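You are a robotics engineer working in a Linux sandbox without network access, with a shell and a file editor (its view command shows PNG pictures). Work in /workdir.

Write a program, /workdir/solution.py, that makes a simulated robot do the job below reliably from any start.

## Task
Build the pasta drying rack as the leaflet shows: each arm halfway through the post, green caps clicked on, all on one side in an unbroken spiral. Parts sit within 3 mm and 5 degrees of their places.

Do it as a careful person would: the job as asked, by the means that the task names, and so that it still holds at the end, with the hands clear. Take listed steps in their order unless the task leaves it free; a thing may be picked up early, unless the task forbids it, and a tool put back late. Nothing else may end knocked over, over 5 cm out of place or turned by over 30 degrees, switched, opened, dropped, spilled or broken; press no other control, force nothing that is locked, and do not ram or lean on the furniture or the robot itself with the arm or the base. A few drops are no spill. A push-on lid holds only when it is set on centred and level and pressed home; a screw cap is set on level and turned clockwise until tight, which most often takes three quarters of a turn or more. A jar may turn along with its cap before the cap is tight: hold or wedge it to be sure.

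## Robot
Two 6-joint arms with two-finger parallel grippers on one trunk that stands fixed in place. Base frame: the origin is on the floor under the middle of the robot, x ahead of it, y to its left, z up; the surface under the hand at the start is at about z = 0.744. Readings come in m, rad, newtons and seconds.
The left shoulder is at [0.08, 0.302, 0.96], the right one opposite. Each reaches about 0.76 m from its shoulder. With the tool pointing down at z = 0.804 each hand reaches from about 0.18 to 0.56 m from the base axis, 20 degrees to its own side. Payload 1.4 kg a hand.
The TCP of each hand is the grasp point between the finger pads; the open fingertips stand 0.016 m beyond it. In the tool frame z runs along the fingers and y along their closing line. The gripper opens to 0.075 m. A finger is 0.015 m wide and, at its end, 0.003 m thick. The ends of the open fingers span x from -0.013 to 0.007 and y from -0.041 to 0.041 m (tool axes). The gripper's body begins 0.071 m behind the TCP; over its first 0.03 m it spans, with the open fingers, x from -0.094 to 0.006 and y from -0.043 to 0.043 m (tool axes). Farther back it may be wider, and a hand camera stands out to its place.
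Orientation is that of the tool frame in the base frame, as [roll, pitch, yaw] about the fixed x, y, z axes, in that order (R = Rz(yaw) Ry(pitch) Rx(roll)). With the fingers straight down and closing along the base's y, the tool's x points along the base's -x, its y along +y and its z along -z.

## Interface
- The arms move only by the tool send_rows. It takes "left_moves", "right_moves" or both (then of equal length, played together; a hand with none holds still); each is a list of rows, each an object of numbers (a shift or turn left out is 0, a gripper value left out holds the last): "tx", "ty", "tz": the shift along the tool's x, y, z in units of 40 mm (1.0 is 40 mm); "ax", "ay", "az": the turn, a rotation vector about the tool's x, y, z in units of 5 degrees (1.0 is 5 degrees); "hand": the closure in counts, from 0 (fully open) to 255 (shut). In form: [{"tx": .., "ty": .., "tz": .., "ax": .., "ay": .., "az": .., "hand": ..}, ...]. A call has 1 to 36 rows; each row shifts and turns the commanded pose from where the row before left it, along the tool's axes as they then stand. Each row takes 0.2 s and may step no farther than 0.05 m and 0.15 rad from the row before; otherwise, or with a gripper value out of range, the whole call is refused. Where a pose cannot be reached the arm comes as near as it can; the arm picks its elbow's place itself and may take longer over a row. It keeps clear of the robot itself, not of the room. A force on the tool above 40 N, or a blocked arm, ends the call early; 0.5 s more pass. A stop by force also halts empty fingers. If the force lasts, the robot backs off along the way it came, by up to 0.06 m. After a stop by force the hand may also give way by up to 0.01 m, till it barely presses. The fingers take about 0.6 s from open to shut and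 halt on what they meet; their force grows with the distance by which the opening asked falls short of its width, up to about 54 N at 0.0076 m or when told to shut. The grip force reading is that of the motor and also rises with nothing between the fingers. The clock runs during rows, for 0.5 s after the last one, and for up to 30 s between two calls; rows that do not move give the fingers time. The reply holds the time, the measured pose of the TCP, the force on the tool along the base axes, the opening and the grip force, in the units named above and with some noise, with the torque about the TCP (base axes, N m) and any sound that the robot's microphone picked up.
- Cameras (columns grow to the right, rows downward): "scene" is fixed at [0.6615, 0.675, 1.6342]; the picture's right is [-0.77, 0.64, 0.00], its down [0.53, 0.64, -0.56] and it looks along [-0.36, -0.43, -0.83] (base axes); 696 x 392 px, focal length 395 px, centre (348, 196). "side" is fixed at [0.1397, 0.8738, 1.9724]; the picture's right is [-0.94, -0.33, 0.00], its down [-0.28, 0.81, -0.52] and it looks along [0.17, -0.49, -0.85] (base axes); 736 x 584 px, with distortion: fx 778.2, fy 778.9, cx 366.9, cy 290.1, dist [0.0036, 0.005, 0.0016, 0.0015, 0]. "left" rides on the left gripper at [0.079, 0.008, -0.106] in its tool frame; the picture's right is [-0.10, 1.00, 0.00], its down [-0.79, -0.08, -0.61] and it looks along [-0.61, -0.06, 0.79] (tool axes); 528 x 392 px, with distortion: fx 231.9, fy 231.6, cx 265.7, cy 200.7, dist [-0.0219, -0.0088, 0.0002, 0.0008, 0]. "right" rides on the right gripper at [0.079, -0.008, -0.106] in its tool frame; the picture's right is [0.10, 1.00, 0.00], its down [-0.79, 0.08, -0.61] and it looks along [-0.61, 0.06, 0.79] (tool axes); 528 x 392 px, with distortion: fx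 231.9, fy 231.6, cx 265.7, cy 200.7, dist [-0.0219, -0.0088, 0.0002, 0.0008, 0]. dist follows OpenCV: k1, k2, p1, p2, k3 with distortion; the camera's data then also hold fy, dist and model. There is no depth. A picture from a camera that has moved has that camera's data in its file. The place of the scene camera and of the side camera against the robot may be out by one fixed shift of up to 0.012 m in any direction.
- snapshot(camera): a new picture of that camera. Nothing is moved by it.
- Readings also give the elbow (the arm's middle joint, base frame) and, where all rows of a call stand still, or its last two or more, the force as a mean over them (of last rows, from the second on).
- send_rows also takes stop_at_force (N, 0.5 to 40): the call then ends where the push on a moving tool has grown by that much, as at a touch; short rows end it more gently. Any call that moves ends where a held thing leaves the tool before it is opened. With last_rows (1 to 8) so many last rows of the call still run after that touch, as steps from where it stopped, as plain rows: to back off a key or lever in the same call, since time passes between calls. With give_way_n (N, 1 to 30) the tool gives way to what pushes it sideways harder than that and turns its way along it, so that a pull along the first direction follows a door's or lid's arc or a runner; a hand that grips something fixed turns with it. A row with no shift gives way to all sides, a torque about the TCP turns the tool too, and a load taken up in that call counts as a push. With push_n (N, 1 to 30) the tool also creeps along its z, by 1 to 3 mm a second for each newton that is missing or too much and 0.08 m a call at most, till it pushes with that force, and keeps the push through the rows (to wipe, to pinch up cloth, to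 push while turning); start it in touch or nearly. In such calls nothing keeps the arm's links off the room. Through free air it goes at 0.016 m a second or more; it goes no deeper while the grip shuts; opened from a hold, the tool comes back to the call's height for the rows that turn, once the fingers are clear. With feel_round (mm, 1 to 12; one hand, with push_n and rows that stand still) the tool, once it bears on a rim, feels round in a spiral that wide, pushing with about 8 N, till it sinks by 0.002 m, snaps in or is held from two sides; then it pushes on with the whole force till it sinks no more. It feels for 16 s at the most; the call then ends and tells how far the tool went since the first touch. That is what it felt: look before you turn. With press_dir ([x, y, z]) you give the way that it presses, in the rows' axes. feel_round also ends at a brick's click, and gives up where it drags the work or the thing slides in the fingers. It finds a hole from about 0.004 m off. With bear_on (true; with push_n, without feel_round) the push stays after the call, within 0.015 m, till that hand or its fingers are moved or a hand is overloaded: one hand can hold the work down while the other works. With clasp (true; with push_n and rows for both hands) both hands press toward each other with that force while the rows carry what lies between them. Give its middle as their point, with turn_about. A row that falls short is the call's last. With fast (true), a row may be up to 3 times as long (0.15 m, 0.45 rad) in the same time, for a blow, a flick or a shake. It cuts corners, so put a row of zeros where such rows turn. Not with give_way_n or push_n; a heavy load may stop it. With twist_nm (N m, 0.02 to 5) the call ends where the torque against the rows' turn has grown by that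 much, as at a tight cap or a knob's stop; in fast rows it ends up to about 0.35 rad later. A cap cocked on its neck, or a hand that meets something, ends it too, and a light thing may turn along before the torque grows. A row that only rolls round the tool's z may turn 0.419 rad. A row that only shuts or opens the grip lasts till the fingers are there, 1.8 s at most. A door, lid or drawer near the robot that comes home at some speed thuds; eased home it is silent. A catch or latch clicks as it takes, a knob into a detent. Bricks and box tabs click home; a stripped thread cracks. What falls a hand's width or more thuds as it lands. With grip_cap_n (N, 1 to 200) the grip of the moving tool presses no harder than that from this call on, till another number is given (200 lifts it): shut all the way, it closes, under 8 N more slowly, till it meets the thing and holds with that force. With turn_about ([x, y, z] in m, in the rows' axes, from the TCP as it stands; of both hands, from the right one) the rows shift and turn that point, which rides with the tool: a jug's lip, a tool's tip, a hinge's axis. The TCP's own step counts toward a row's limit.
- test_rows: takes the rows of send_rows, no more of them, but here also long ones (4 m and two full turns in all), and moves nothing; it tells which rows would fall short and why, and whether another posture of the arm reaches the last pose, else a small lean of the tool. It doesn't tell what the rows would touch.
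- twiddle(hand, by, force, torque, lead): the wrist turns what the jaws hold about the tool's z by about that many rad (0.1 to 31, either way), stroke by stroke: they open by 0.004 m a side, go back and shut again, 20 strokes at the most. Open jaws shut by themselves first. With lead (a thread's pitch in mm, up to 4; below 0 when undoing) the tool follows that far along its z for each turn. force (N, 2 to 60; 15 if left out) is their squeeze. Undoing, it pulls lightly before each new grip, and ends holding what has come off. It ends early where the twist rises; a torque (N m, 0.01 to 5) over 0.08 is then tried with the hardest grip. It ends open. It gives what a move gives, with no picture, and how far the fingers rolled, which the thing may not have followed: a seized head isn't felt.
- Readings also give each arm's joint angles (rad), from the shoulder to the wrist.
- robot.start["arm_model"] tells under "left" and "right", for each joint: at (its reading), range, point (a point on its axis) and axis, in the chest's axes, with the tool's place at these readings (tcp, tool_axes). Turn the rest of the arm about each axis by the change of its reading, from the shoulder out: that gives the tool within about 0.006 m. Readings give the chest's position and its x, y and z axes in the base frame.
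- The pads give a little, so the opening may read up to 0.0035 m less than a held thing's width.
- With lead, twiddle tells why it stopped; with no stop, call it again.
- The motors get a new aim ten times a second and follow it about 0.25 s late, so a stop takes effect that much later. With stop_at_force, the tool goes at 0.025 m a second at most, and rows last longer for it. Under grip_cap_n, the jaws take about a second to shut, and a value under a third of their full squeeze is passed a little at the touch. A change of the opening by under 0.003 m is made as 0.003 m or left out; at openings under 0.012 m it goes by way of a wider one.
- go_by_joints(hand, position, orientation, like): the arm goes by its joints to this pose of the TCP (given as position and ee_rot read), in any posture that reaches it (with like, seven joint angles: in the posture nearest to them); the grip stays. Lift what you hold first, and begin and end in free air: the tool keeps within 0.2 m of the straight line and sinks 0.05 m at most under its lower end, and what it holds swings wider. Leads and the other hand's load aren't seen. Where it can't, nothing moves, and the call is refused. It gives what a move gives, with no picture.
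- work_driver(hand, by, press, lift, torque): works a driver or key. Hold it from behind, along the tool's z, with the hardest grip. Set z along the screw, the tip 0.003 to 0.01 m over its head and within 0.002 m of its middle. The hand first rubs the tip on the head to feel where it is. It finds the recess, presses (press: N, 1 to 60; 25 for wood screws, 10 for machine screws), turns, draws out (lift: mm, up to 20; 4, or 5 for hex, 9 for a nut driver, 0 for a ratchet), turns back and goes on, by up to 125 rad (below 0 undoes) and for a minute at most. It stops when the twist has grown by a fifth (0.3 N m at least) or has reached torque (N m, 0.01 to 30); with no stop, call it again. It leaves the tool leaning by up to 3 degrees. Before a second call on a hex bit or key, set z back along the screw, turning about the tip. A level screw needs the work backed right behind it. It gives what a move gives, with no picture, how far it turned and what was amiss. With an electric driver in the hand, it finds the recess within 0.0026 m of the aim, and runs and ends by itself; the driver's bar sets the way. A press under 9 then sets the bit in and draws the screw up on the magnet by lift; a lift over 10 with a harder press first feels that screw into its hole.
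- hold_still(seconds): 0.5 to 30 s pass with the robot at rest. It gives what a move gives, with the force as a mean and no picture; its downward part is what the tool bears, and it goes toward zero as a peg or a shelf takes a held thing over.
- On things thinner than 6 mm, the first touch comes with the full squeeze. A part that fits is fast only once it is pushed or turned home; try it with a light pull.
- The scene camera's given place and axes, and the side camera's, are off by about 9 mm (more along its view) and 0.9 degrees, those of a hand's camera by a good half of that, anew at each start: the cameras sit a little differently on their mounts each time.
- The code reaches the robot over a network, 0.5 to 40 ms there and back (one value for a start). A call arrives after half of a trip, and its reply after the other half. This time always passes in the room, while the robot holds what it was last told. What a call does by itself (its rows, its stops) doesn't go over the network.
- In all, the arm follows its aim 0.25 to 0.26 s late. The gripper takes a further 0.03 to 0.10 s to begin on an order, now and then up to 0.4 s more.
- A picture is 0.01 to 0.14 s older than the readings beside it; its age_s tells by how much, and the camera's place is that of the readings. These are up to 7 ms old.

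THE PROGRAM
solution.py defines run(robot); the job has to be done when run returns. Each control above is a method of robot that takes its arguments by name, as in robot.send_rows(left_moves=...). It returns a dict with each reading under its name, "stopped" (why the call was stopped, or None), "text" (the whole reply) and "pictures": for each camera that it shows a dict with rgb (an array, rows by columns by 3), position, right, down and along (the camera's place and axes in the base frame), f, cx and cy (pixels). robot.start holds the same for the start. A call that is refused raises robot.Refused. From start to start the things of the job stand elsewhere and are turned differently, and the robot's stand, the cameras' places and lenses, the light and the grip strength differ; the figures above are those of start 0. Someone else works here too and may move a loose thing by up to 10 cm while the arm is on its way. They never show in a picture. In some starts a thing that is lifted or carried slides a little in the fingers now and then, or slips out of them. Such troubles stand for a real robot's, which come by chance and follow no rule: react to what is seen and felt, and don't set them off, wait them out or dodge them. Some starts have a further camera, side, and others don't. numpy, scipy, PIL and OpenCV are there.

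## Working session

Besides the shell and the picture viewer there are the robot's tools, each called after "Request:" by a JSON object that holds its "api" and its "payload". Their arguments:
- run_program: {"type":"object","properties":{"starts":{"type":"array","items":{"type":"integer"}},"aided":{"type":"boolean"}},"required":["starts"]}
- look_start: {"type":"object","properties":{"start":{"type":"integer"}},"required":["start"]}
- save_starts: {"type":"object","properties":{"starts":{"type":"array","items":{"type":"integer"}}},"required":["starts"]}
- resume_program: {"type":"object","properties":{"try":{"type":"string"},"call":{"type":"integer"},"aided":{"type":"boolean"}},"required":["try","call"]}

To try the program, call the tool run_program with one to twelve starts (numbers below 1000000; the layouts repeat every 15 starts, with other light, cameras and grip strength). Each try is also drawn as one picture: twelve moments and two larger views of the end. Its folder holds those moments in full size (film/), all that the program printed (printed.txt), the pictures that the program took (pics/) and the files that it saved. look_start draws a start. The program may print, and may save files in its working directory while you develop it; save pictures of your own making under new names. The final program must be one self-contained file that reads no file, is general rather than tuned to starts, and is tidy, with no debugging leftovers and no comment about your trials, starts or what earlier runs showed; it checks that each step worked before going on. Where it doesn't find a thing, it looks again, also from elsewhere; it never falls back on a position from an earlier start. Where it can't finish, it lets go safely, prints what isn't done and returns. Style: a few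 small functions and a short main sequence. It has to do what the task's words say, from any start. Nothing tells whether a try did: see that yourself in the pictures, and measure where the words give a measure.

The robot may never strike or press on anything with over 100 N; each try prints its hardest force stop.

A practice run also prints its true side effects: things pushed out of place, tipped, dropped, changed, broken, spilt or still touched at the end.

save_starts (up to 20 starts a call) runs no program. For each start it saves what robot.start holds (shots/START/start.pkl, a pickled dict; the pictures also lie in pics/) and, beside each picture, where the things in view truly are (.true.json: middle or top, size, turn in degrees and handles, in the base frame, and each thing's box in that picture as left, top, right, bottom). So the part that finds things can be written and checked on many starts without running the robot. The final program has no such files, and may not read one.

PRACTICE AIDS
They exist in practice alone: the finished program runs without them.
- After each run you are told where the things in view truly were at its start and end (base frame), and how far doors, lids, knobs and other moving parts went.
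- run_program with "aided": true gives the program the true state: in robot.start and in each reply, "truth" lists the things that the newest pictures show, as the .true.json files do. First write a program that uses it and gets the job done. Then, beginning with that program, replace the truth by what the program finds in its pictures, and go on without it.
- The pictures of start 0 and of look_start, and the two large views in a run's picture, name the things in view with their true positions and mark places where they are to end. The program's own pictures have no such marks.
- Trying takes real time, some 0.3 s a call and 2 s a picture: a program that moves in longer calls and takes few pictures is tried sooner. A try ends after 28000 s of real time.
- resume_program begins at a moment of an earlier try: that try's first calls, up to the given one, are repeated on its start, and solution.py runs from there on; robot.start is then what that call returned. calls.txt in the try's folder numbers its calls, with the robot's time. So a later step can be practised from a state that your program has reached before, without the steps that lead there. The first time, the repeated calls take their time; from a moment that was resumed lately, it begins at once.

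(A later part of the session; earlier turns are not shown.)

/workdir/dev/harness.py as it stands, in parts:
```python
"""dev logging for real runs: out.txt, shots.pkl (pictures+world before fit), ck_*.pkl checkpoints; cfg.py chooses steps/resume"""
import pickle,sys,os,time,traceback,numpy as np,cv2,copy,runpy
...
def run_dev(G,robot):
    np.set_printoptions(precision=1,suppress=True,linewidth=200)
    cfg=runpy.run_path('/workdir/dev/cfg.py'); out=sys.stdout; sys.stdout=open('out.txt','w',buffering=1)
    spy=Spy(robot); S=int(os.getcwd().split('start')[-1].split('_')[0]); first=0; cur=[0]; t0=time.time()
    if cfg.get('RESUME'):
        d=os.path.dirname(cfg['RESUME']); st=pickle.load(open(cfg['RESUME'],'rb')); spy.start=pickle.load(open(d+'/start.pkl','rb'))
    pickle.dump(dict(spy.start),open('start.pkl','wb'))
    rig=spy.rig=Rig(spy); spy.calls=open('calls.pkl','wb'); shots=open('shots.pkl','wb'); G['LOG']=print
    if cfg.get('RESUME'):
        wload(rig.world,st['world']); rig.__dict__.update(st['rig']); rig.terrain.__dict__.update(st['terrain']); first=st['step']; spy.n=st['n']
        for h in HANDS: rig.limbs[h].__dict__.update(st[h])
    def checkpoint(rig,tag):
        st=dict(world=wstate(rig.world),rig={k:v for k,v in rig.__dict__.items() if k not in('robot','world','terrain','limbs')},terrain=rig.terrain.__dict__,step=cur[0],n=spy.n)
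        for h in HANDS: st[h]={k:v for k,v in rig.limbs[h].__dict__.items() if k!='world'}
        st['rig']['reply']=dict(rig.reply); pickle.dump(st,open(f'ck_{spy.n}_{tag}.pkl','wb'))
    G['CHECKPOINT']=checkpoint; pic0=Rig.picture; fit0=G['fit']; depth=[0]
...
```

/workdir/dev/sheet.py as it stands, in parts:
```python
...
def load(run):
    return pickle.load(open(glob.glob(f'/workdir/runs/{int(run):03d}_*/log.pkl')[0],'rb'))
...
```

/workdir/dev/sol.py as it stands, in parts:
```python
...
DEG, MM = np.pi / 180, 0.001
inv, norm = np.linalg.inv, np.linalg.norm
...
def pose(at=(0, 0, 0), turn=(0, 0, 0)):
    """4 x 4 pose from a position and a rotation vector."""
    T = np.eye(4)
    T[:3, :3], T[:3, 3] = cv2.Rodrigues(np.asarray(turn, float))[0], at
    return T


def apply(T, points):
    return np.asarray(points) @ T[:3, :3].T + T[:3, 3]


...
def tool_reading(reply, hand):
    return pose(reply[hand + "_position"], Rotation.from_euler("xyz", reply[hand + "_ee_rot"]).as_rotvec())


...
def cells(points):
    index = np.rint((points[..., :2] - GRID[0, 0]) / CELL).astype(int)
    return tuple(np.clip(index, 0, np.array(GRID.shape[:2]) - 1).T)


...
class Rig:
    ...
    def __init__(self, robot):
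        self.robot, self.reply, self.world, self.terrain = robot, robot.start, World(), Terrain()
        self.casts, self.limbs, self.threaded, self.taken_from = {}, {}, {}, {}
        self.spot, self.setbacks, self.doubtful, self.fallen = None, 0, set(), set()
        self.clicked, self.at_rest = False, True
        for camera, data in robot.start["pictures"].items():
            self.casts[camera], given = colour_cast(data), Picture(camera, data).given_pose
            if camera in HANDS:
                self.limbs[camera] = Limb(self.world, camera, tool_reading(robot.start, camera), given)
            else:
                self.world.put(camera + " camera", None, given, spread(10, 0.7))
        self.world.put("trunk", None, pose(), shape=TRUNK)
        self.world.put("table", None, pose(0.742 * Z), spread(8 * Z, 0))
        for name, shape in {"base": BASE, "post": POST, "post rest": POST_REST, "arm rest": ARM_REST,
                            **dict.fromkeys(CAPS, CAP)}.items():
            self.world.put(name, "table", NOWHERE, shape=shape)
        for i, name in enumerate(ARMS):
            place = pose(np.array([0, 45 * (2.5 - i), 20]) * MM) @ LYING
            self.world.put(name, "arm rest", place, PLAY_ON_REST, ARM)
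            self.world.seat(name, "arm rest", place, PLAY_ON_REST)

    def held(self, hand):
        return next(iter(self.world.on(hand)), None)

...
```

Request:
{"api": "run_program", "payload": {"starts": [105000,109513,96521,27,61,64,114015,84517], "aided": true}}

```text
start 105000: the program ran to its end; ended at 251 s after 199 calls; force stops 0; side effects: none; picture: runs/052_start105000/film.png
truly, at the start (base frame, m): drying rack base middle [0.411, 0.176, 0.761], turned -17.0 degrees; drying rack post middle [0.414, 0.342, 0.776], turned -95.0 degrees; drying rack arm middle [0.377, -0.06, 0.763], turned -76.0 degrees; drying rack arm middle [0.388, -0.104, 0.763], turned -76.0 degrees; drying rack arm middle [0.398, -0.147, 0.763], turned -76.0 degrees; drying rack arm middle [0.409, -0.192, 0.763], turned -76.0 degrees; drying rack arm middle [0.419, -0.235, 0.763], turned -76.0 degrees; drying rack arm middle [0.43, -0.278, 0.763], turned -76.0 degrees; arm end cap middle [0.418, 0.414, 0.754], turned -100.0 degrees; arm end cap middle [0.322, 0.543, 0.754], turned -92.0 degrees; arm end cap middle [0.532, 0.529, 0.754], turned 78.0 degrees; arm end cap middle [0.436, 0.46, 0.754], turned -40.0 degrees; arm end cap middle [0.492, 0.413, 0.754], turned -110.0 degrees; arm end cap middle [0.568, 0.252, 0.754], turned 35.0 degrees; dowel rest middle [0.407, -0.168, 0.753], turned -76.0 degrees; post rest middle [0.424, 0.341, 0.76], turned -95.0 degrees
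truly, at the end (base frame, m): drying rack base middle [0.444, 0.129, 0.761], turned -8.0 degrees; drying rack post middle [0.444, 0.129, 0.9], turned -99.0 degrees; drying rack arm middle [0.445, 0.119, 0.901], turned -2.0 degrees; drying rack arm middle [0.388, -0.104, 0.763], turned -76.0 degrees; drying rack arm middle [0.398, -0.147, 0.763], turned -76.0 degrees; drying rack arm middle [0.409, -0.192, 0.763], turned -76.0 degrees; drying rack arm middle [0.419, -0.235, 0.763], turned -76.0 degrees; drying rack arm middle [0.43, -0.278, 0.763], turned -76.0 degrees; arm end cap middle [0.418, 0.414, 0.754], turned -100.0 degrees; arm end cap middle [0.322, 0.543, 0.754], turned -92.0 degrees; arm end cap middle [0.532, 0.529, 0.754], turned 78.0 degrees; arm end cap middle [0.436, 0.46, 0.754], turned -40.0 degrees; arm end cap middle [0.492, 0.413, 0.754], turned -110.0 degrees; arm end cap middle [0.551, 0.394, 0.754], turned 54.0 degrees; brass grinder nut middle [0.388, -0.425, 0.752], turned -95.0 degrees; white burr ring middle [0.3, -0.513, 0.752], turned -95.0 degrees
END

start 109513: the program ran to its end; ended at 1468 s after 1138 calls; force stops 0; side effects: grinder salt body tipped; grinder salt body was pushed out of place; rack arm4 is still touched; picture: runs/052_start109513/film.png
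truly, at the start (base frame, m): drying rack base middle [0.463, 0.225, 0.766], turned 54.0 degrees; drying rack post middle [0.452, 0.413, 0.781], turned -84.0 degrees; drying rack arm middle [0.48, 0.017, 0.768], turned -74.0 degrees; drying rack arm middle [0.492, -0.027, 0.768], turned -74.0 degrees; drying rack arm middle [0.504, -0.069, 0.768], turned -74.0 degrees; drying rack arm middle [0.517, -0.113, 0.768], turned -74.0 degrees; drying rack arm middle [0.529, -0.156, 0.768], turned -74.0 degrees; drying rack arm middle [0.542, -0.199, 0.768], turned -74.0 degrees; arm end cap middle [0.373, 0.513, 0.759], turned -99.0 degrees; arm end cap middle [0.574, 0.522, 0.759], turned -84.0 degrees; arm end cap middle [0.625, 0.472, 0.759], turned 14.0 degrees; arm end cap middle [0.424, 0.51, 0.759], turned -23.0 degrees; arm end cap middle [0.637, 0.278, 0.759], turned -92.0 degrees; arm end cap middle [0.282, 0.627, 0.759], turned -139.0 degrees; white burr ring middle [0.439, -0.455, 0.757], turned -86.0 degrees; grinder foot middle [0.424, -0.541, 0.759], turned -86.0 degrees
truly, at the end (base frame, m): drying rack base middle [0.447, 0.186, 0.766], turned 51.0 degrees; drying rack post middle [0.447, 0.187, 0.905], turned -129.0 degrees; drying rack arm middle [0.483, -0.28, 0.756], turned 89.0 degrees; drying rack arm middle [0.484, -0.337, 0.756], turned 86.0 degrees; drying rack arm middle [0.472, -0.498, 0.756], turned 74.0 degrees; drying rack arm middle [0.381, 0.048, 0.913], turned -12.0 degrees; drying rack arm middle [0.529, -0.156, 0.768], turned -74.0 degrees; drying rack arm middle [0.542, -0.199, 0.768], turned -74.0 degrees; arm end cap middle [0.373, 0.513, 0.759], turned -99.0 degrees; arm end cap middle [0.574, 0.522, 0.759], turned -84.0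 degrees; arm end cap middle [0.625, 0.472, 0.759], turned 14.0 degrees; arm end cap middle [0.424, 0.51, 0.759], turned -23.0 degrees; arm end cap middle [0.498, 0.496, 0.759], turned -60.0 degrees; arm end cap middle [0.282, 0.627, 0.759], turned -139.0 degrees; dowel rest middle [0.515, -0.09, 0.758], turned -74.0 degrees; post rest middle [0.461, 0.414, 0.764], turned -84.0 degrees
FAILED step 4 Setback(Unseen('arm 2 did not show where expected'))

start 96521: the program ran to its end; ended at 307 s after 257 calls; force stops 0; side effects: none; picture: runs/052_start96521/film.png
truly, at the start (base frame, m): drying rack base middle [0.552, -0.078, 0.762], turned -95.0 degrees; drying rack post middle [0.451, 0.127, 0.777], turned -104.0 degrees; drying rack arm middle [0.429, -0.296, 0.764], turned -89.0 degrees; drying rack arm middle [0.43, -0.341, 0.764], turned -89.0 degrees; drying rack arm middle [0.43, -0.385, 0.764], turned -89.0 degrees; drying rack arm middle [0.431, -0.431, 0.764], turned -89.0 degrees; drying rack arm middle [0.431, -0.475, 0.764], turned -89.0 degrees; drying rack arm middle [0.432, -0.52, 0.764], turned -89.0 degrees; arm end cap middle [0.359, -0.01, 0.755], turned -82.0 degrees; arm end cap middle [0.398, 0.05, 0.755], turned -100.0 degrees; arm end cap middle [0.512, 0.242, 0.755], turned -162.0 degrees; arm end cap middle [0.464, 0.241, 0.755], turned 61.0 degrees; arm end cap middle [0.712, 0.256, 0.755], turned -57.0 degrees; arm end cap middle [0.672, 0.132, 0.755], turned 11.0 degrees; dowel rest middle [0.434, -0.408, 0.754], turned -89.0 degrees; post rest middle [0.461, 0.125, 0.76], turned -104.0 degrees
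truly, at the end (base frame, m): drying rack base middle [0.486, -0.071, 0.762], turned -94.0 degrees; drying rack post middle [0.486, -0.071, 0.9], turned -94.0 degrees; drying rack arm middle [0.487, -0.077, 0.901], turned 8.0 degrees; drying rack arm middle [0.43, -0.341, 0.764], turned -89.0 degrees; drying rack arm middle [0.43, -0.385, 0.764], turned -89.0 degrees; drying rack arm middle [0.431, -0.431, 0.764], turned -89.0 degrees; drying rack arm middle [0.431, -0.475, 0.764], turned -89.0 degrees; drying rack arm middle [0.432, -0.52, 0.764], turned -89.0 degrees; arm end cap middle [0.457, 0.338, 0.755], turned -36.0 degrees; arm end cap middle [0.513, 0.339, 0.755], turned -64.0 degrees; arm end cap middle [0.512, 0.242, 0.755], turned -162.0 degrees; arm end cap middle [0.464, 0.241, 0.755], turned 61.0 degrees; arm end cap middle [0.417, 0.298, 0.755], turned -29.0 degrees; arm end cap middle [0.556, 0.278, 0.755], turned 27.0 degrees; dowel rest middle [0.434, -0.408, 0.754], turned -89.0 degrees; drying rack leaflet middle [0.778, -0.096, 0.876], turned -98.0 degrees
END

start 27: the program ran to its end; ended at 347 s after 279 calls; force stops 0; side effects: none; picture: runs/052_start27/film.png
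truly, at the start (base frame, m): drying rack base middle [0.622, -0.093, 0.759], turned -112.0 degrees; drying rack post middle [0.567, 0.128, 0.774], turned -108.0 degrees; drying rack arm middle [0.581, -0.279, 0.761], turned -102.0 degrees; drying rack arm middle [0.572, -0.323, 0.761], turned -102.0 degrees; drying rack arm middle [0.563, -0.367, 0.761], turned -102.0 degrees; drying rack arm middle [0.554, -0.411, 0.761], turned -102.0 degrees; drying rack arm middle [0.545, -0.455, 0.761], turned -102.0 degrees; drying rack arm middle [0.535, -0.499, 0.761], turned -102.0 degrees; arm end cap middle [0.49, 0.267, 0.752], turned 59.0 degrees; arm end cap middle [0.715, 0.241, 0.752], turned -74.0 degrees; arm end cap middle [0.547, 0.253, 0.752], turned 156.0 degrees; arm end cap middle [0.411, -0.08, 0.752], turned 95.0 degrees; arm end cap middle [0.407, 0.238, 0.752], turned -174.0 degrees; arm end cap middle [0.446, -0.015, 0.752], turned 31.0 degrees; post rest middle [0.576, 0.125, 0.758], turned -108.0 degrees; dowel rest middle [0.562, -0.39, 0.751], turned -102.0 degrees
truly, at the end (base frame, m): drying rack base middle [0.471, -0.039, 0.759], turned -114.0 degrees; drying rack post middle [0.471, -0.038, 0.898], turned -114.0 degrees; drying rack arm middle [0.471, -0.043, 0.899], turned -9.0 degrees; drying rack arm middle [0.572, -0.323, 0.761], turned -102.0 degrees; drying rack arm middle [0.563, -0.367, 0.761], turned -102.0 degrees; drying rack arm middle [0.554, -0.411, 0.761], turned -102.0 degrees; drying rack arm middle [0.545, -0.455, 0.761], turned -102.0 degrees; drying rack arm middle [0.535, -0.499, 0.761], turned -102.0 degrees; arm end cap middle [0.49, 0.267, 0.752], turned 59.0 degrees; arm end cap middle [0.557, 0.301, 0.752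], turned -69.0 degrees; arm end cap middle [0.547, 0.253, 0.752], turned 156.0 degrees; arm end cap middle [0.455, 0.34, 0.752], turned 142.0 degrees; arm end cap middle [0.407, 0.238, 0.752], turned -174.0 degrees; arm end cap middle [0.516, 0.341, 0.752], turned 71.0 degrees; dowel rest middle [0.562, -0.39, 0.751], turned -102.0 degrees; post rest middle [0.576, 0.126, 0.758], turned -107.0 degrees
END

start 61: the program ran to its end; ended at 364 s after 283 calls; force stops 0; side effects: none; picture: runs/052_start61/film.png
truly, at the start (base frame, m): drying rack base middle [0.576, 0.011, 0.766], turned -155.0 degrees; drying rack post middle [0.501, 0.198, 0.781], turned -87.0 degrees; drying rack arm middle [0.63, -0.2, 0.768], turned -105.0 degrees; drying rack arm middle [0.619, -0.243, 0.768], turned -105.0 degrees; drying rack arm middle [0.608, -0.286, 0.768], turned -105.0 degrees; drying rack arm middle [0.596, -0.33, 0.768], turned -105.0 degrees; drying rack arm middle [0.585, -0.373, 0.768], turned -105.0 degrees; drying rack arm middle [0.574, -0.417, 0.768], turned -105.0 degrees; arm end cap middle [0.498, 0.323, 0.759], turned -6.0 degrees; arm end cap middle [0.647, 0.349, 0.759], turned -41.0 degrees; arm end cap middle [0.72, 0.39, 0.759], turned -95.0 degrees; arm end cap middle [0.374, 0.112, 0.759], turned -65.0 degrees; arm end cap middle [0.581, 0.358, 0.759], turned 74.0 degrees; arm end cap middle [0.688, 0.269, 0.759], turned -97.0 degrees; white burr ring middle [0.522, -0.683, 0.757], turned -85.0 degrees; brass grinder nut middle [0.594, -0.581, 0.757], turned -85.0 degrees
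truly, at the end (base frame, m): drying rack base middle [0.517, 0.017, 0.766], turned -153.0 degrees; drying rack post middle [0.517, 0.017, 0.905], turned -153.0 degrees; drying rack arm middle [0.63, -0.2, 0.768], turned -105.0 degrees; drying rack arm middle [0.619, -0.243, 0.768], turned -105.0 degrees; drying rack arm middle [0.608, -0.286, 0.768], turned -105.0 degrees; drying rack arm middle [0.596, -0.33, 0.768], turned -105.0 degrees; drying rack arm middle [0.585, -0.373, 0.768], turned -105.0 degrees; drying rack arm middle [0.574, -0.417, 0.768], turned -105.0 degrees; arm end cap middle [0.498, 0.323, 0.759], turned -6.0 degrees; arm end cap middle [0.647, 0.349, 0.759], turned -41.0 degrees; arm end cap middle [0.557, 0.315, 0.759], turned -79.0 degrees; arm end cap middle [0.512, 0.375, 0.759], turned -19.0 degrees; arm end cap middle [0.581, 0.358, 0.759], turned 74.0 degrees; arm end cap middle [0.535, 0.417, 0.759], turned -80.0 degrees; post rest middle [0.511, 0.199, 0.765], turned -87.0 degrees
FAILED step 4 Setback(NoWay('no way to take an arm'))

start 64: the program ran to its end; ended at 427 s after 313 calls; force stops 0; side effects: none; picture: runs/052_start64/film.png
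truly, at the start (base frame, m): drying rack base middle [0.555, 0.081, 0.766], turned 93.0 degrees; drying rack post middle [0.501, 0.245, 0.781], turned -89.0 degrees; drying rack arm middle [0.481, -0.083, 0.768], turned -86.0 degrees; drying rack arm middle [0.484, -0.128, 0.768], turned -86.0 degrees; drying rack arm middle [0.488, -0.172, 0.768], turned -86.0 degrees; drying rack arm middle [0.491, -0.218, 0.768], turned -86.0 degrees; drying rack arm middle [0.494, -0.262, 0.768], turned -86.0 degrees; drying rack arm middle [0.498, -0.307, 0.768], turned -86.0 degrees; arm end cap middle [0.706, 0.315, 0.759], turned -142.0 degrees; arm end cap middle [0.767, 0.36, 0.759], turned -159.0 degrees; arm end cap middle [0.389, 0.1, 0.759], turned -164.0 degrees; arm end cap middle [0.341, 0.069, 0.759], turned -68.0 degrees; arm end cap middle [0.558, 0.363, 0.759], turned -96.0 degrees; arm end cap middle [0.387, 0.38, 0.759], turned 2.0 degrees; brass grinder nut middle [0.461, -0.537, 0.757], turned -92.0 degrees; white burr ring middle [0.377, -0.629, 0.757], turned -92.0 degrees
truly, at the end (base frame, m): drying rack base middle [0.49, 0.068, 0.766], turned 94.0 degrees; drying rack post middle [0.49, 0.069, 0.905], turned -86.0 degrees; drying rack arm middle [0.491, 0.063, 0.906], turned 16.0 degrees; drying rack arm middle [0.484, -0.128, 0.768], turned -86.0 degrees; drying rack arm middle [0.488, -0.172, 0.768], turned -86.0 degrees; drying rack arm middle [0.491, -0.218, 0.768], turned -86.0 degrees; drying rack arm middle [0.494, -0.262, 0.768], turned -86.0 degrees; drying rack arm middle [0.498, -0.307, 0.768], turned -86.0 degrees; arm end cap middle [0.455, 0.38, 0.759], turned -129.0 degrees; arm end cap middle [0.558, 0.421, 0.759], turned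 -127.0 degrees; arm end cap middle [0.514, 0.319, 0.759], turned -137.0 degrees; arm end cap middle [0.515, 0.379, 0.759], turned -15.0 degrees; arm end cap middle [0.558, 0.363, 0.759], turned -96.0 degrees; arm end cap middle [0.37, 0.374, 0.758], turned -79.0 degrees; dowel rest middle [0.493, -0.195, 0.758], turned -86.0 degrees; drying rack leaflet middle [0.781, 0.031, 0.881], turned -92.0 degrees
END

start 114015: the program ran to its end; ended at 235 s after 186 calls; force stops 0; side effects: none; picture: runs/052_start114015/film.png
truly, at the start (base frame, m): drying rack base middle [0.398, 0.026, 0.749], turned -17.0 degrees; drying rack post middle [0.401, 0.193, 0.764], turned -95.0 degrees; drying rack arm middle [0.364, -0.21, 0.751], turned -76.0 degrees; drying rack arm middle [0.374, -0.254, 0.751], turned -76.0 degrees; drying rack arm middle [0.385, -0.297, 0.751], turned -76.0 degrees; drying rack arm middle [0.395, -0.341, 0.751], turned -76.0 degrees; drying rack arm middle [0.406, -0.384, 0.751], turned -76.0 degrees; drying rack arm middle [0.416, -0.428, 0.751], turned -76.0 degrees; arm end cap middle [0.405, 0.265, 0.742], turned -100.0 degrees; arm end cap middle [0.309, 0.394, 0.742], turned -92.0 degrees; arm end cap middle [0.519, 0.379, 0.742], turned 78.0 degrees; arm end cap middle [0.423, 0.31, 0.742], turned -40.0 degrees; arm end cap middle [0.479, 0.263, 0.742], turned -110.0 degrees; arm end cap middle [0.555, 0.103, 0.742], turned 35.0 degrees; post rest middle [0.411, 0.192, 0.747], turned -95.0 degrees; dowel rest middle [0.394, -0.318, 0.741], turned -76.0 degrees
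truly, at the end (base frame, m): drying rack base middle [0.434, 0.009, 0.749], turned -12.0 degrees; drying rack post middle [0.434, 0.009, 0.887], turned -102.0 degrees; drying rack arm middle [0.364, -0.21, 0.751], turned -76.0 degrees; drying rack arm middle [0.435, 0.003, 0.889], turned -6.0 degrees; drying rack arm middle [0.385, -0.297, 0.751], turned -76.0 degrees; drying rack arm middle [0.396, -0.342, 0.751], turned -76.0 degrees; drying rack arm middle [0.406, -0.385, 0.751], turned -76.0 degrees; drying rack arm middle [0.417, -0.428, 0.751], turned -76.0 degrees; arm end cap middle [0.405, 0.265, 0.742], turned -100.0 degrees; arm end cap middle [0.309, 0.394, 0.742], turned -92.0 degrees; arm end cap middle [0.519, 0.379, 0.742], turned 78.0 degrees; arm end cap middle [0.423, 0.31, 0.742], turned -40.0 degrees; arm end cap middle [0.479, 0.263, 0.742], turned -110.0 degrees; arm end cap middle [0.498, 0.335, 0.742], turned 71.0 degrees; dowel rest middle [0.394, -0.318, 0.741], turned -76.0 degrees; post rest middle [0.411, 0.192, 0.747], turned -95.0 degrees
END

start 84517: the program ran to its end; ended at 243 s after 198 calls; force stops 0; side effects: none; picture: runs/052_start84517/film.png
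truly, at the start (base frame, m): drying rack base middle [0.601, -0.087, 0.766], turned 82.0 degrees; drying rack post middle [0.531, 0.155, 0.781], turned -88.0 degrees; drying rack arm middle [0.532, -0.264, 0.768], turned -88.0 degrees; drying rack arm middle [0.534, -0.309, 0.768], turned -88.0 degrees; drying rack arm middle [0.536, -0.353, 0.768], turned -88.0 degrees; drying rack arm middle [0.537, -0.399, 0.768], turned -88.0 degrees; drying rack arm middle [0.539, -0.443, 0.768], turned -88.0 degrees; drying rack arm middle [0.541, -0.488, 0.768], turned -88.0 degrees; arm end cap middle [0.611, 0.084, 0.759], turned -45.0 degrees; arm end cap middle [0.696, 0.256, 0.759], turned -148.0 degrees; arm end cap middle [0.613, 0.389, 0.759], turned 151.0 degrees; arm end cap middle [0.544, 0.243, 0.759], turned -66.0 degrees; arm end cap middle [0.426, 0.378, 0.759], turned 28.0 degrees; arm end cap middle [0.425, 0.26, 0.759], turned 36.0 degrees; brass grinder nut middle [0.493, -0.631, 0.757], turned -92.0 degrees; white burr ring middle [0.409, -0.722, 0.757], turned -92.0 degrees
truly, at the end (base frame, m): drying rack base middle [0.489, -0.028, 0.766], turned 87.0 degrees; drying rack post middle [0.489, -0.028, 0.905], turned -93.0 degrees; drying rack arm middle [0.491, -0.033, 0.906], turned 8.0 degrees; drying rack arm middle [0.534, -0.308, 0.768], turned -88.0 degrees; drying rack arm middle [0.536, -0.353, 0.768], turned -88.0 degrees; drying rack arm middle [0.537, -0.397, 0.768], turned -88.0 degrees; drying rack arm middle [0.539, -0.443, 0.768], turned -88.0 degrees; drying rack arm middle [0.541, -0.487, 0.768], turned -88.0 degrees; arm end cap middle [0.518, 0.361, 0.759], turned -24.0 degrees; arm end cap middle [0.476, 0.4, 0.759], turned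 -128.0 degrees; arm end cap middle [0.613, 0.389, 0.759], turned 151.0 degrees; arm end cap middle [0.544, 0.243, 0.759], turned -66.0 degrees; arm end cap middle [0.426, 0.378, 0.759], turned 28.0 degrees; arm end cap middle [0.425, 0.26, 0.759], turned 36.0 degrees; dowel rest middle [0.54, -0.375, 0.758], turned -88.0 degrees; drying rack leaflet middle [0.832, -0.054, 0.881], turned -91.0 degrees
END
```

```bash
cd /workdir && for d in runs/052_*; do echo $d; grep "ENDS\|   ends\|SETBACK\|STOP" $d/out.txt | sed 's/ENDS //; s/   ends//; s/ camera//; s/arm rest/R/; s/post/P/' | tr '\n' ';' | cut -c1-700; echo; done
```

```text
runs/052_start105000
before P 1.0;INJECT flip P; P scene [78 98]; P right [0 0]; P left [19 17]; P side [ 76 105];after P 1.0;before R -1.0;INJECT flip R; R scene [34 23]; R right [ 4 10]; R left [0 0]; R side [99 82]; R right [95 69];after R 1.0;SETBACK Setback('arm 0 is stuck in the P') ['mount_first_arm', 'mount_arm', 'thread_arm', 'slide_arm'];

runs/052_start109513
before P 1.0;INJECT flip P; P scene [0 0]; P right [0 0]; P left [0 0]; P side [0 0]; P left [ 65 102];after P 1.0;before R 1.0;INJECT flip R; R scene [0 0]; R right [0 0]; R left [0 0]; R side [0 0]; R right [47 76]; R right [51 73];after R -1.0;SETBACK Unseen('arm 5 did not show where expected') ['mount_first_arm', 'mount_arm', 'thread_arm', 'bring', 'check'];SETBACK Unseen('arm 5 did not show where expected') ['mount_first_arm', 'mount_arm', 'thread_arm', 'bring', 'check'];SETBACK Setback('arm 5 did not go into its hole') ['mount_first_arm', 'mount_arm', 'thread_arm'];SETBACK Setback('arm 4 and P did not go together') ['mount_first_arm', 'mount_arm', 'thread_arm', 'feel_in'];SETBACK Setba

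runs/052_start114015
before P 1.0; P scene [0 0]; P right [0 0]; P left [0 0]; P side [0 0]; P left [102  74];after P 1.0;before R 1.0; R scene [0 0]; R right [0 0]; R left [0 0]; R side [0 0]; R right [85 57];after R 1.0;

runs/052_start27
before P 1.0; P scene [0 0]; P right [0 0]; P left [0 0]; P side [0 0]; P left [105  76];after P 1.0;before R 1.0; R scene [0 0]; R right [0 0]; R left [0 0]; R side [0 0]; R right [89 65];after R 1.0;    #119 t143 send l n6 [593.6 118.  825.8] F [-2.6, 0.3, -0.6] w 0.0 !! ['stopped in row 6 (left hand): the held thing left the tool; the commanded pose is now the measured one'] STOP stopped in row 6 (left hand): the held thing left the tool; the commanded pose is now the measured one;SETBACK Setback('P slipped out of the left hand') ['mount_post', 'take_post', 'pick', 'withdraw', 'glide', 'follow', 'drive', 'send'];

runs/052_start61
before P 1.0;INJECT flip P; P scene [0 0]; P right [0 0]; P left [0 0]; P side [0 0]; P left [ 76 106];after P 1.0;before R 1.0;INJECT flip R; R scene [0 0]; R right [0 0]; R left [0 0]; R side [0 0]; R right [56 80]; R right [65 84];after R -1.0;SETBACK NoWay('no way to take an arm') ['mount_first_arm', 'mount_arm', 'facing', '<lambda>', 'plan_arm', 'best_hold', 'best_of'];SETBACK NoWay('no way to take an arm') ['mount_first_arm', 'mount_arm', 'facing', '<lambda>', 'plan_arm', 'best_hold', 'best_of'];SETBACK NoWay('no way to take an arm') ['mount_first_arm', 'mount_arm', 'facing', '<lambda>', 'plan_arm', 'best_hold', 'best_of'];SETBACK NoWay('no way to take an arm') ['mount_first_arm', 'mou

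runs/052_start64
before P 1.0;INJECT flip P; P scene [ 84 106];after P 1.0;before R 1.0;INJECT flip R; R scene [81 97]; R right [33 35]; R left [0 0]; R side [65 72]; R right [48 75]; R right [57 81]; R right [ 73 101];after R 1.0;

runs/052_start84517
before P 1.0;INJECT flip P; P scene [0 0]; P right [0 0]; P left [0 0]; P side [0 0]; P left [ 75 106];after P 1.0;before R 1.0;INJECT flip R; R scene [0 0]; R right [0 0]; R left [0 0]; R side [0 0]; R right [65 97];after R 1.0;

runs/052_start96521
before P 1.0;INJECT flip P; P scene [0 0]; P right [0 0]; P left [0 0]; P side [0 0]; P left [ 79 108];after P 1.0;before R 1.0;INJECT flip R; R scene [0 0]; R right [0 0]; R left [0 0]; R side [0 0]; R right [67 97];after R 1.0;
```

```bash
cd /workdir && dev/e <<'E'
sub('h','scores += shares * (shares.max() > 0.85)','scores += shares * (shares.max() > 0.6)')
sub('h','if np.ptp(scores) > 0.2:','if np.ptp(scores) > 0.3:')
sub('h','''"""Finds out which way round the rods of a thing lie, which only pictures that show it well and whole can tell."""''','''"""Finds out which way round the rods of a thing lie; while that is in doubt, closer pictures are taken."""''')
E
python3 - <<'E'
import numpy as np
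for kind in('arm','pos'):
    worst=[];dec=0
    for l in open('/workdir/tmp/t110.txt'):
        t=l.split()
        if t[1]!=kind or t[2]!='ok': continue
        r=[(float(t[i+1]),float(t[i+2])) for i in range(3,len(t),3)]
        d=[a-b for a,b in r if max(a,b)>.6]; worst.append(sum(x for x in d if x<0)); dec+=sum(d)>.3
    print(kind,'worst wrong lead',min(worst),'decided without moving',dec,len(worst))
E
grep -n "SETBACK\|put down\|!!" runs/052_start109513/out.txt | cut -c1-150 | head -30
```

```text
arm worst wrong lead -0.07000000000000006 decided without moving 83 90
pos worst wrong lead 0 decided without moving 89 95
113:  best put down cap 0 (7, 5)
241:SETBACK Unseen('arm 5 did not show where expected') ['mount_first_arm', 'mount_arm', 'thread_arm', 'bring', 'check']
267:SETBACK Unseen('arm 5 did not show where expected') ['mount_first_arm', 'mount_arm', 'thread_arm', 'bring', 'check']
301:SETBACK Setback('arm 5 did not go into its hole') ['mount_first_arm', 'mount_arm', 'thread_arm']
306:  best put down arm 5 (5, 9)
603:SETBACK Setback('arm 4 and post did not go together') ['mount_first_arm', 'mount_arm', 'thread_arm', 'feel_in']
608:  best put down arm 4 (5, 10)
945:SETBACK Setback('arm 3 and post did not go together') ['mount_first_arm', 'mount_arm', 'thread_arm', 'feel_in']
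950:  best put down arm 3 (5, 13)
1291:SETBACK Setback('arm 2 and post did not go together') ['mount_first_arm', 'mount_arm', 'thread_arm', 'feel_in']
1366:SETBACK Setback('the right arm did not get where it was sent') ['mount_first_arm', 'mount_arm', 'thread_arm', 'feel_in', 'settle', 'glide', 'foll
1440:SETBACK Unseen('arm 2 did not show where expected') ['mount_first_arm', 'mount_arm', 'thread_arm', 'bring', 'check']
```

View /workdir/runs/052_start109513/film.png

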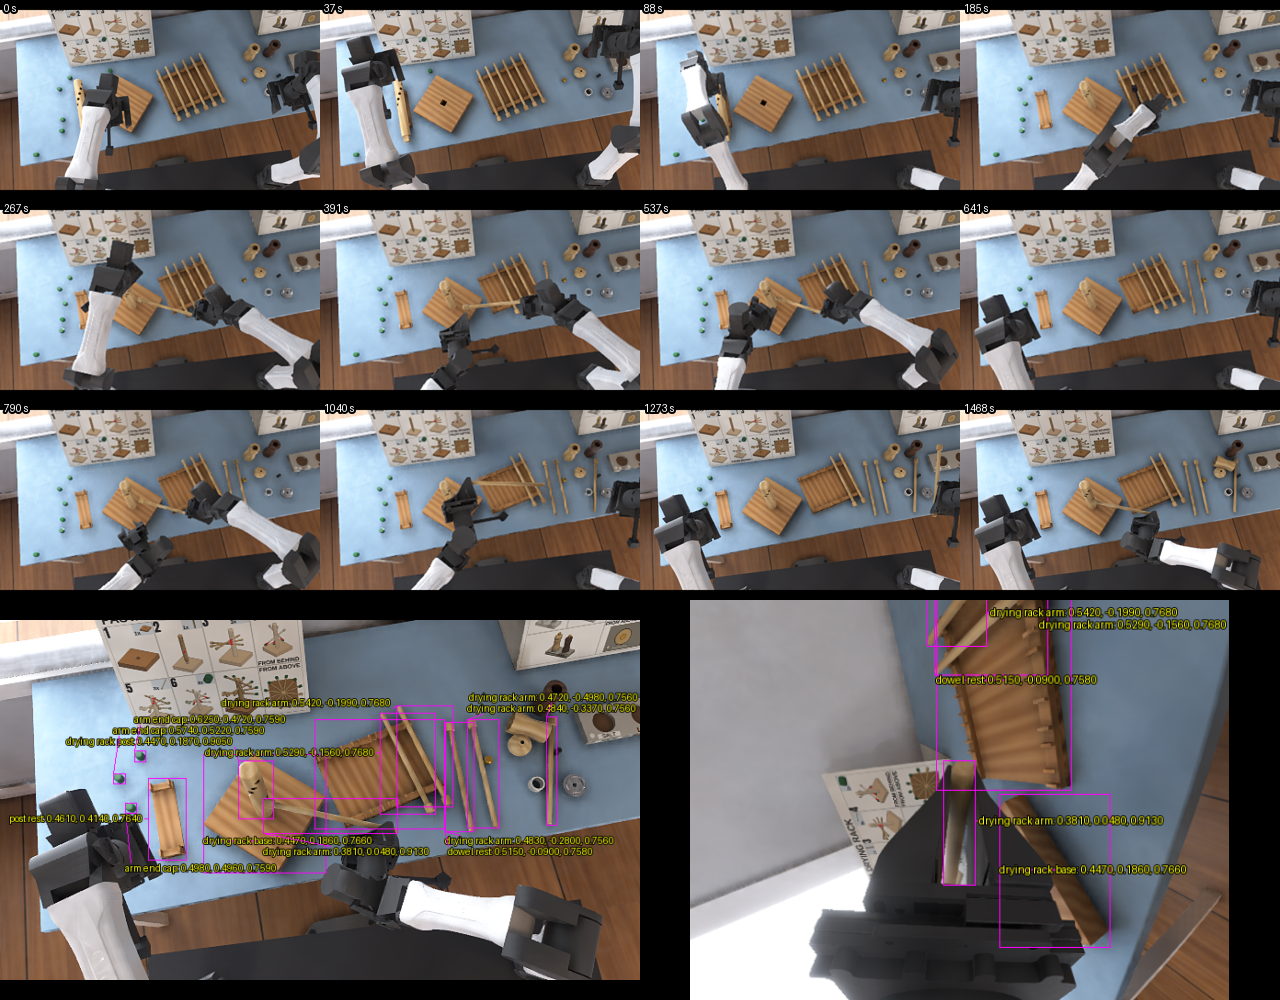

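```bash
cd /workdir && sed -n '/^class Space/,$p' src/f_plan.py | head -95; cat > dev/t111.py <<'E'
from cal import *
import harness
d='/workdir/runs/052_start109513/'
st=pickle.load(open(glob.glob(d+'ck_*step4.pkl')[0],'rb')); H=st['terrain']['height']
print('terrain height near grinders', [(round(x,2),[int(H[cells(np.array([x,y]))]*1e3) for y in(-.38,-.42,-.46,-.5)]) for x in(.54,.58,.62,.66)])
f=open(d+'shots.pkl','rb'); held={}
while 1:
    try: s=pickle.load(f)
    except Exception: break
    fr=s['world'][0]['arm 2']
    if fr[0]=='right': held[s['n']]=fr[2]
    for t in s['truth'] or []:
        if 'salt body' in t['name'] and s['n']>985: print(s['n'],np.round(t['centre'],2),round(t['tilt']),end='; ')
print()
f=open(d+'calls.pkl','rb'); prev=None
while 1:
    try: c=pickle.load(f)
    except Exception: break
    if c['n']>985 and 'right_moves' in c['kw'] and len(c['kw']['right_moves'])>8:
        T=tool_reading(prev,'right'); L=held[max(k for k in held if k<c['n'])]; best=(9,)
        for r in c['kw']['right_moves']:
            v=np.array([r.get(k,0) for k in('tx','ty','tz','ax','ay','az')])*np.repeat([.04,5*DEG],3); T=T@pose(v[:3],v[3:])
            for p in apply(T@L,np.linspace(-.14,.14,15)[:,None]*Z): best=min(best,(round(norm(p-[.6,-.43,.83]),3),p.round(3).tolist()))
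        print(c['n'],best)
    prev=c['r']
E
cd dev; sed -i '1a import glob' t111.py; python3 t111.py 2>&1 | cut -c1-900
```

```text
class Space:
    """The room that one arm has, with what it holds, among everything else."""

    def __init__(self, limb, terrain, width=None, without=(), world=None, reserved=()):
        world = (world or limb.world).copy()
        open_fingers(world, limb.hand, limb.width if width is None else width)
        bodies = {name: body for name, body in world.bodies().items() if name not in without}
        riders = [name for name in bodies if world.rides_on(name, limb.hand)]
        others = [name for name in bodies if not world.rides_on(name, limb.hand + " foot")]
        scene = list(world.bodies("table")) + world.parts()
        self.limb, self.ground = limb, terrain.height + world["table"][2, 3]
        self.riders = [(bodies[name][0], inv(world[limb.hand]) @ bodies[name][1]) for name in riders]
        self.things = Group([bodies[name] for name in others if name in scene])
        self.robot = Group([bodies[name] for name in others if name not in scene] + list(reserved))

    def swept(self, *poses):
        """The bodies of hand and forearm at these tool poses."""
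        chains = [self.limb.poses(self.limb.angles(T)) for T in poses]
        return [body for *links, tool in chains
                for body in [(shape, tool @ T) for shape, T in self.riders] + list(zip(LINKS, links))[2:4]]

    def above_ground(self, points):
        return (points[:, 2] - self.ground[cells(points)]).min(initial=ROOMY)

    def clearance(self, q):
        """The least distance between the arm at these joint angles and anything else."""
        if leeway(q) < 0:
            return leeway(q) - ROOMY
        *links, tool = self.limb.poses(q)
        hand, links = [(shape, tool @ T) for shape, T in self.riders], list(zip(LINKS, links))
        arm = Group(hand + links[2:4])
        gap = arm.gap(self.things, self.above_ground(np.vstack(arm.points)))
        gap = arm.gap(self.robot, gap + 0.015) - 0.015
        return Group(hand).gap(Group(links[:2]), gap + 0.015) - 0.015

    def merit(self, *poses):
        """How well the arm can take these tool poses; above 0 if it can without touching anything."""
        angles = [self.limb.angles(T) for T in poses]
        slack = 0.15 * min(map(leeway, angles))
        return slack - ROOMY if slack < 0 else min(slack, *map(self.clearance, angles))

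    def route(self, goal):
        """Joint angles to pass on a clear way to the goal, found by growing trees from both ends."""
        ends = np.array([self.limb.q, goal])
        least = np.array([self.clearance(q) for q in ends]) - 0.002
        if least[1] < -0.002:
            raise NoWay(f"the {self.limb.hand} arm has no room where it is to go")

        def reach(a, b):
            share, last = 0.0, a
            while True:
                q = a + (b - a) * share
                gap = self.clearance(q)
                if gap < min(0.02, *(least + 0.06 * span(q, ends))):
                    return last
                if share == 1:
                    return b
                share, last = min(1, share + max(0.8 * gap, 0.006) / max(span(a, b), 1e-6)), q

        trees, random = [[[ends[0]]], [[ends[1]]]], np.random.default_rng(0)
        for tree, end in zip(trees, ends):
            T = self.limb.poses(end)[-1]
            tree += [[end, reach(end, self.limb.angles(out))] for out in (backed(T), raised(T), raised(backed(T)))]
        for turn in range(600):
            target = ends[1] if turn == 0 else np.clip(random.normal(ends[turn % 2], 0.5), JOINT_MIN, JOINT_MAX)
            for tree in trees[::-1 if turn % 2 else 1]:
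                branch = min(tree, key=lambda path: span(path[-1], target))
                target = reach(branch[-1], target)
                tree.append(branch + [target])
            if trees[0][-1][-1] is trees[1][-1][-1]:
                return shortened(trees[0][-1] + trees[1][-1][::-1], reach)
        raise Setback(f"the {self.limb.hand} arm finds no clear way")


def shortened(path, reach):
    """Cuts the corners of a path wherever the way is clear."""
    for _ in range(2):
        rest = [a + (b - a) * share for a, b in zip(path, path[1:]) for share in (0.33, 0.67, 1) if span(a, b) > 0]
        path = path[:1]
        while rest:
            far = next(i for i in reversed(range(len(rest))) if i == 0 or reach(path[-1], rest[i]) is rest[i])
            path, rest = path + [rest[far]], rest[far + 1:]
        path.reverse()
    return path
terrain height near grinders [(0.54, [0, 28, 2, 0]), (0.58, [0, 12, 2, 0]), (0.62, [9, 0, 0, 0]), (0.66, [66, 66, 0, 56])]

1028 (np.float64(0.23), [0.577, -0.375, 1.053])
1042 (np.float64(0.125), [0.49, -0.467, 0.875])
1045 (np.float64(0.115), [0.553, -0.421, 0.935])
1048 (np.float64(0.094), [0.537, -0.401, 0.894])
1051 (np.float64(0.126), [0.486, -0.394, 0.869])
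1052 (np.float64(0.146), [0.473, -0.375, 0.876])
1055 (np.float64(0.041), [0.599, -0.416, 0.869])
1061 (np.float64(0.132), [0.476, -0.433, 0.875])
1062 (np.float64(0.177), [0.472, -0.317, 0.877])
1065 (np.float64(0.056), [0.63, -0.407, 0.872])
1071 (np.float64(0.139), [0.465, -0.416, 0.863])
1072 (np.float64(0.222), [0.582, -0.394, 1.049])
1091 (np.float64(0.238), [0.554, -0.386, 1.059])
1105 (np.float64(0.112), [0.497, -0.437, 0.873])
1108 (np.float64(0.117), [0.548, -0.438, 0.935])
1111 (np.float64(0.096), [0.542, -0.395, 0.898])
1114 (np.float64(0.131), [0.479, -0.402, 0.872])
1116 (np.float64(0.14), [0.469, -0.405, 0.873])
1119 (np.float64(0.016), [0.601, -0.424, 0.845])
1125 (np.float64(0.135), [0.474, -0.419, 0.879])
1126 (np.float64(0.162), [0.467, -0.349, 0.873])
1129 (np.float64(0.061), [0.61, -0.41, 0.886])
1135 (np.float64(0.136), [0.468, -0.423, 0.863])
1136 (np.float64(0.22), [0.574, -0.361, 1.037])
```

```bash
cd /workdir && ls && wc -l src/*.py && cat dev/cfg.py && grep -n "def leaning_back" -A45 src/e_find.py
```

```text
__pycache__
dev
pics
runs
shots
solution.py
src
start0
tmp
   113 src/a_geometry.py
   130 src/b_shapes.py
   406 src/c_vision.py
   133 src/d_armmodel.py
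   237 src/e_find.py
   122 src/f_plan.py
   221 src/g_rig.py
   210 src/h_survey.py
   267 src/i_handling.py
   213 src/j_post.py
   320 src/k_arms.py
   240 src/l_caps.py
   163 src/m_main.py
     2 src/z_dev.py
  2777 total
LAST=5
def setup(G,rig,spy,S):
    import numpy as np
    e0,t0=G['examine_ends'],G['try_guess']
    def ex(rig,name):
        w=rig.world; pose,apply,inv,X,Y,Z=(G[k] for k in'pose apply inv X Y Z'.split())
        rod='post' if name=='post' else 'arm 2'
        print('ENDS before',name,np.sign(w[rod][0,2]))
        if S%4<3:
            L=w.frames[name].local; spot=pose(apply(L,w.frames[name].shape.centre)*(X+Y)); w.put(name,'table',spot@pose(turn=np.pi*Z)@inv(spot)@L); print('ENDS INJECT flip',name)
        skip=[2*len(rig.casts)*(S%2)]
        def tg(*a):
            skip[0]-=1
            return 0 if skip[0]>=0 else t0(*a)
        G['try_guess']=tg
        try: e0(rig,name)
        finally: G['try_guess']=t0
        print('ENDS after',name,np.sign(w[rod][0,2]))
    G['examine_ends']=ex
232:def leaning_back(unknown, table):
233-    """The heights of things on these cells, if they lean away from the table's near edge as the leaflet does."""
234-    distance = norm(GRID, axis=2)
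235-    inward = unit(GRID[table & (distance < distance[table].min() + 0.03)].mean(0))
236-    ahead = [unknown[cells(GRID - way * inward)].T for way in np.arange(0, 0.145, CELL)]
237-    return 1.9 * CELL * np.logical_and.accumulate(ahead).sum(0)
```

```bash
cd /workdir && grep -n "class Terrain" -A110 src/*.py | cut -d- -f2- | head -170
```

```text
src/e_find.py:212:class Terrain:
213-    """Where the table is bare, and how high unknown things may stand where it is not."""
214-
215-    def __init__(self):
216-        self.bare = np.zeros(GRID.shape[:2], bool)
217-        self.inland = self.height = np.zeros(GRID.shape[:2])
218-
219-    def add(self, world, picture):
220-        blue = from_above(world, picture, picture.material, 0)[0][..., BLUE] > 0.5
221-        self.bare |= grown(~grown(~blue, 0.006), 0.006)
222-        self.bare |= grown(footprint(world.bodies("table").values()), 0.015)
223-        _, patches, stats, _ = cv2.connectedComponentsWithStats(np.uint8(self.bare))
224-        table = hull(patches == 1 + stats[1:, cv2.CC_STAT_AREA].argmax())
225-        self.inland = distance_to(~table)
226-        unknown = grown(distance_to(self.bare | ~np.maximum.accumulate(table, axis=0)) > 0.011, 0.009)
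227-        height = leaning_back(unknown, table)
228-        self.height = np.maximum(*(cv2.dilate(height - less, cv2.getStructuringElement(cv2.MORPH_ELLIPSE, (size, size)))
229-                                   for less, size in ((0, 7), (0.035, 13))))
230-
231-
232-def leaning_back(unknown, table):
233-    """The heights of things on these cells, if they lean away from the table's near edge as the leaflet does."""
234-    distance = norm(GRID, axis=2)
235-    inward = unit(GRID[table & (distance < distance[table].min() + 0.03)].mean(0))
236-    ahead = [unknown[cells(GRID - way * inward)].T for way in np.arange(0, 0.145, CELL)]
237-    return 1.9 * CELL * np.logical_and.accumulate(ahead).sum(0)
```

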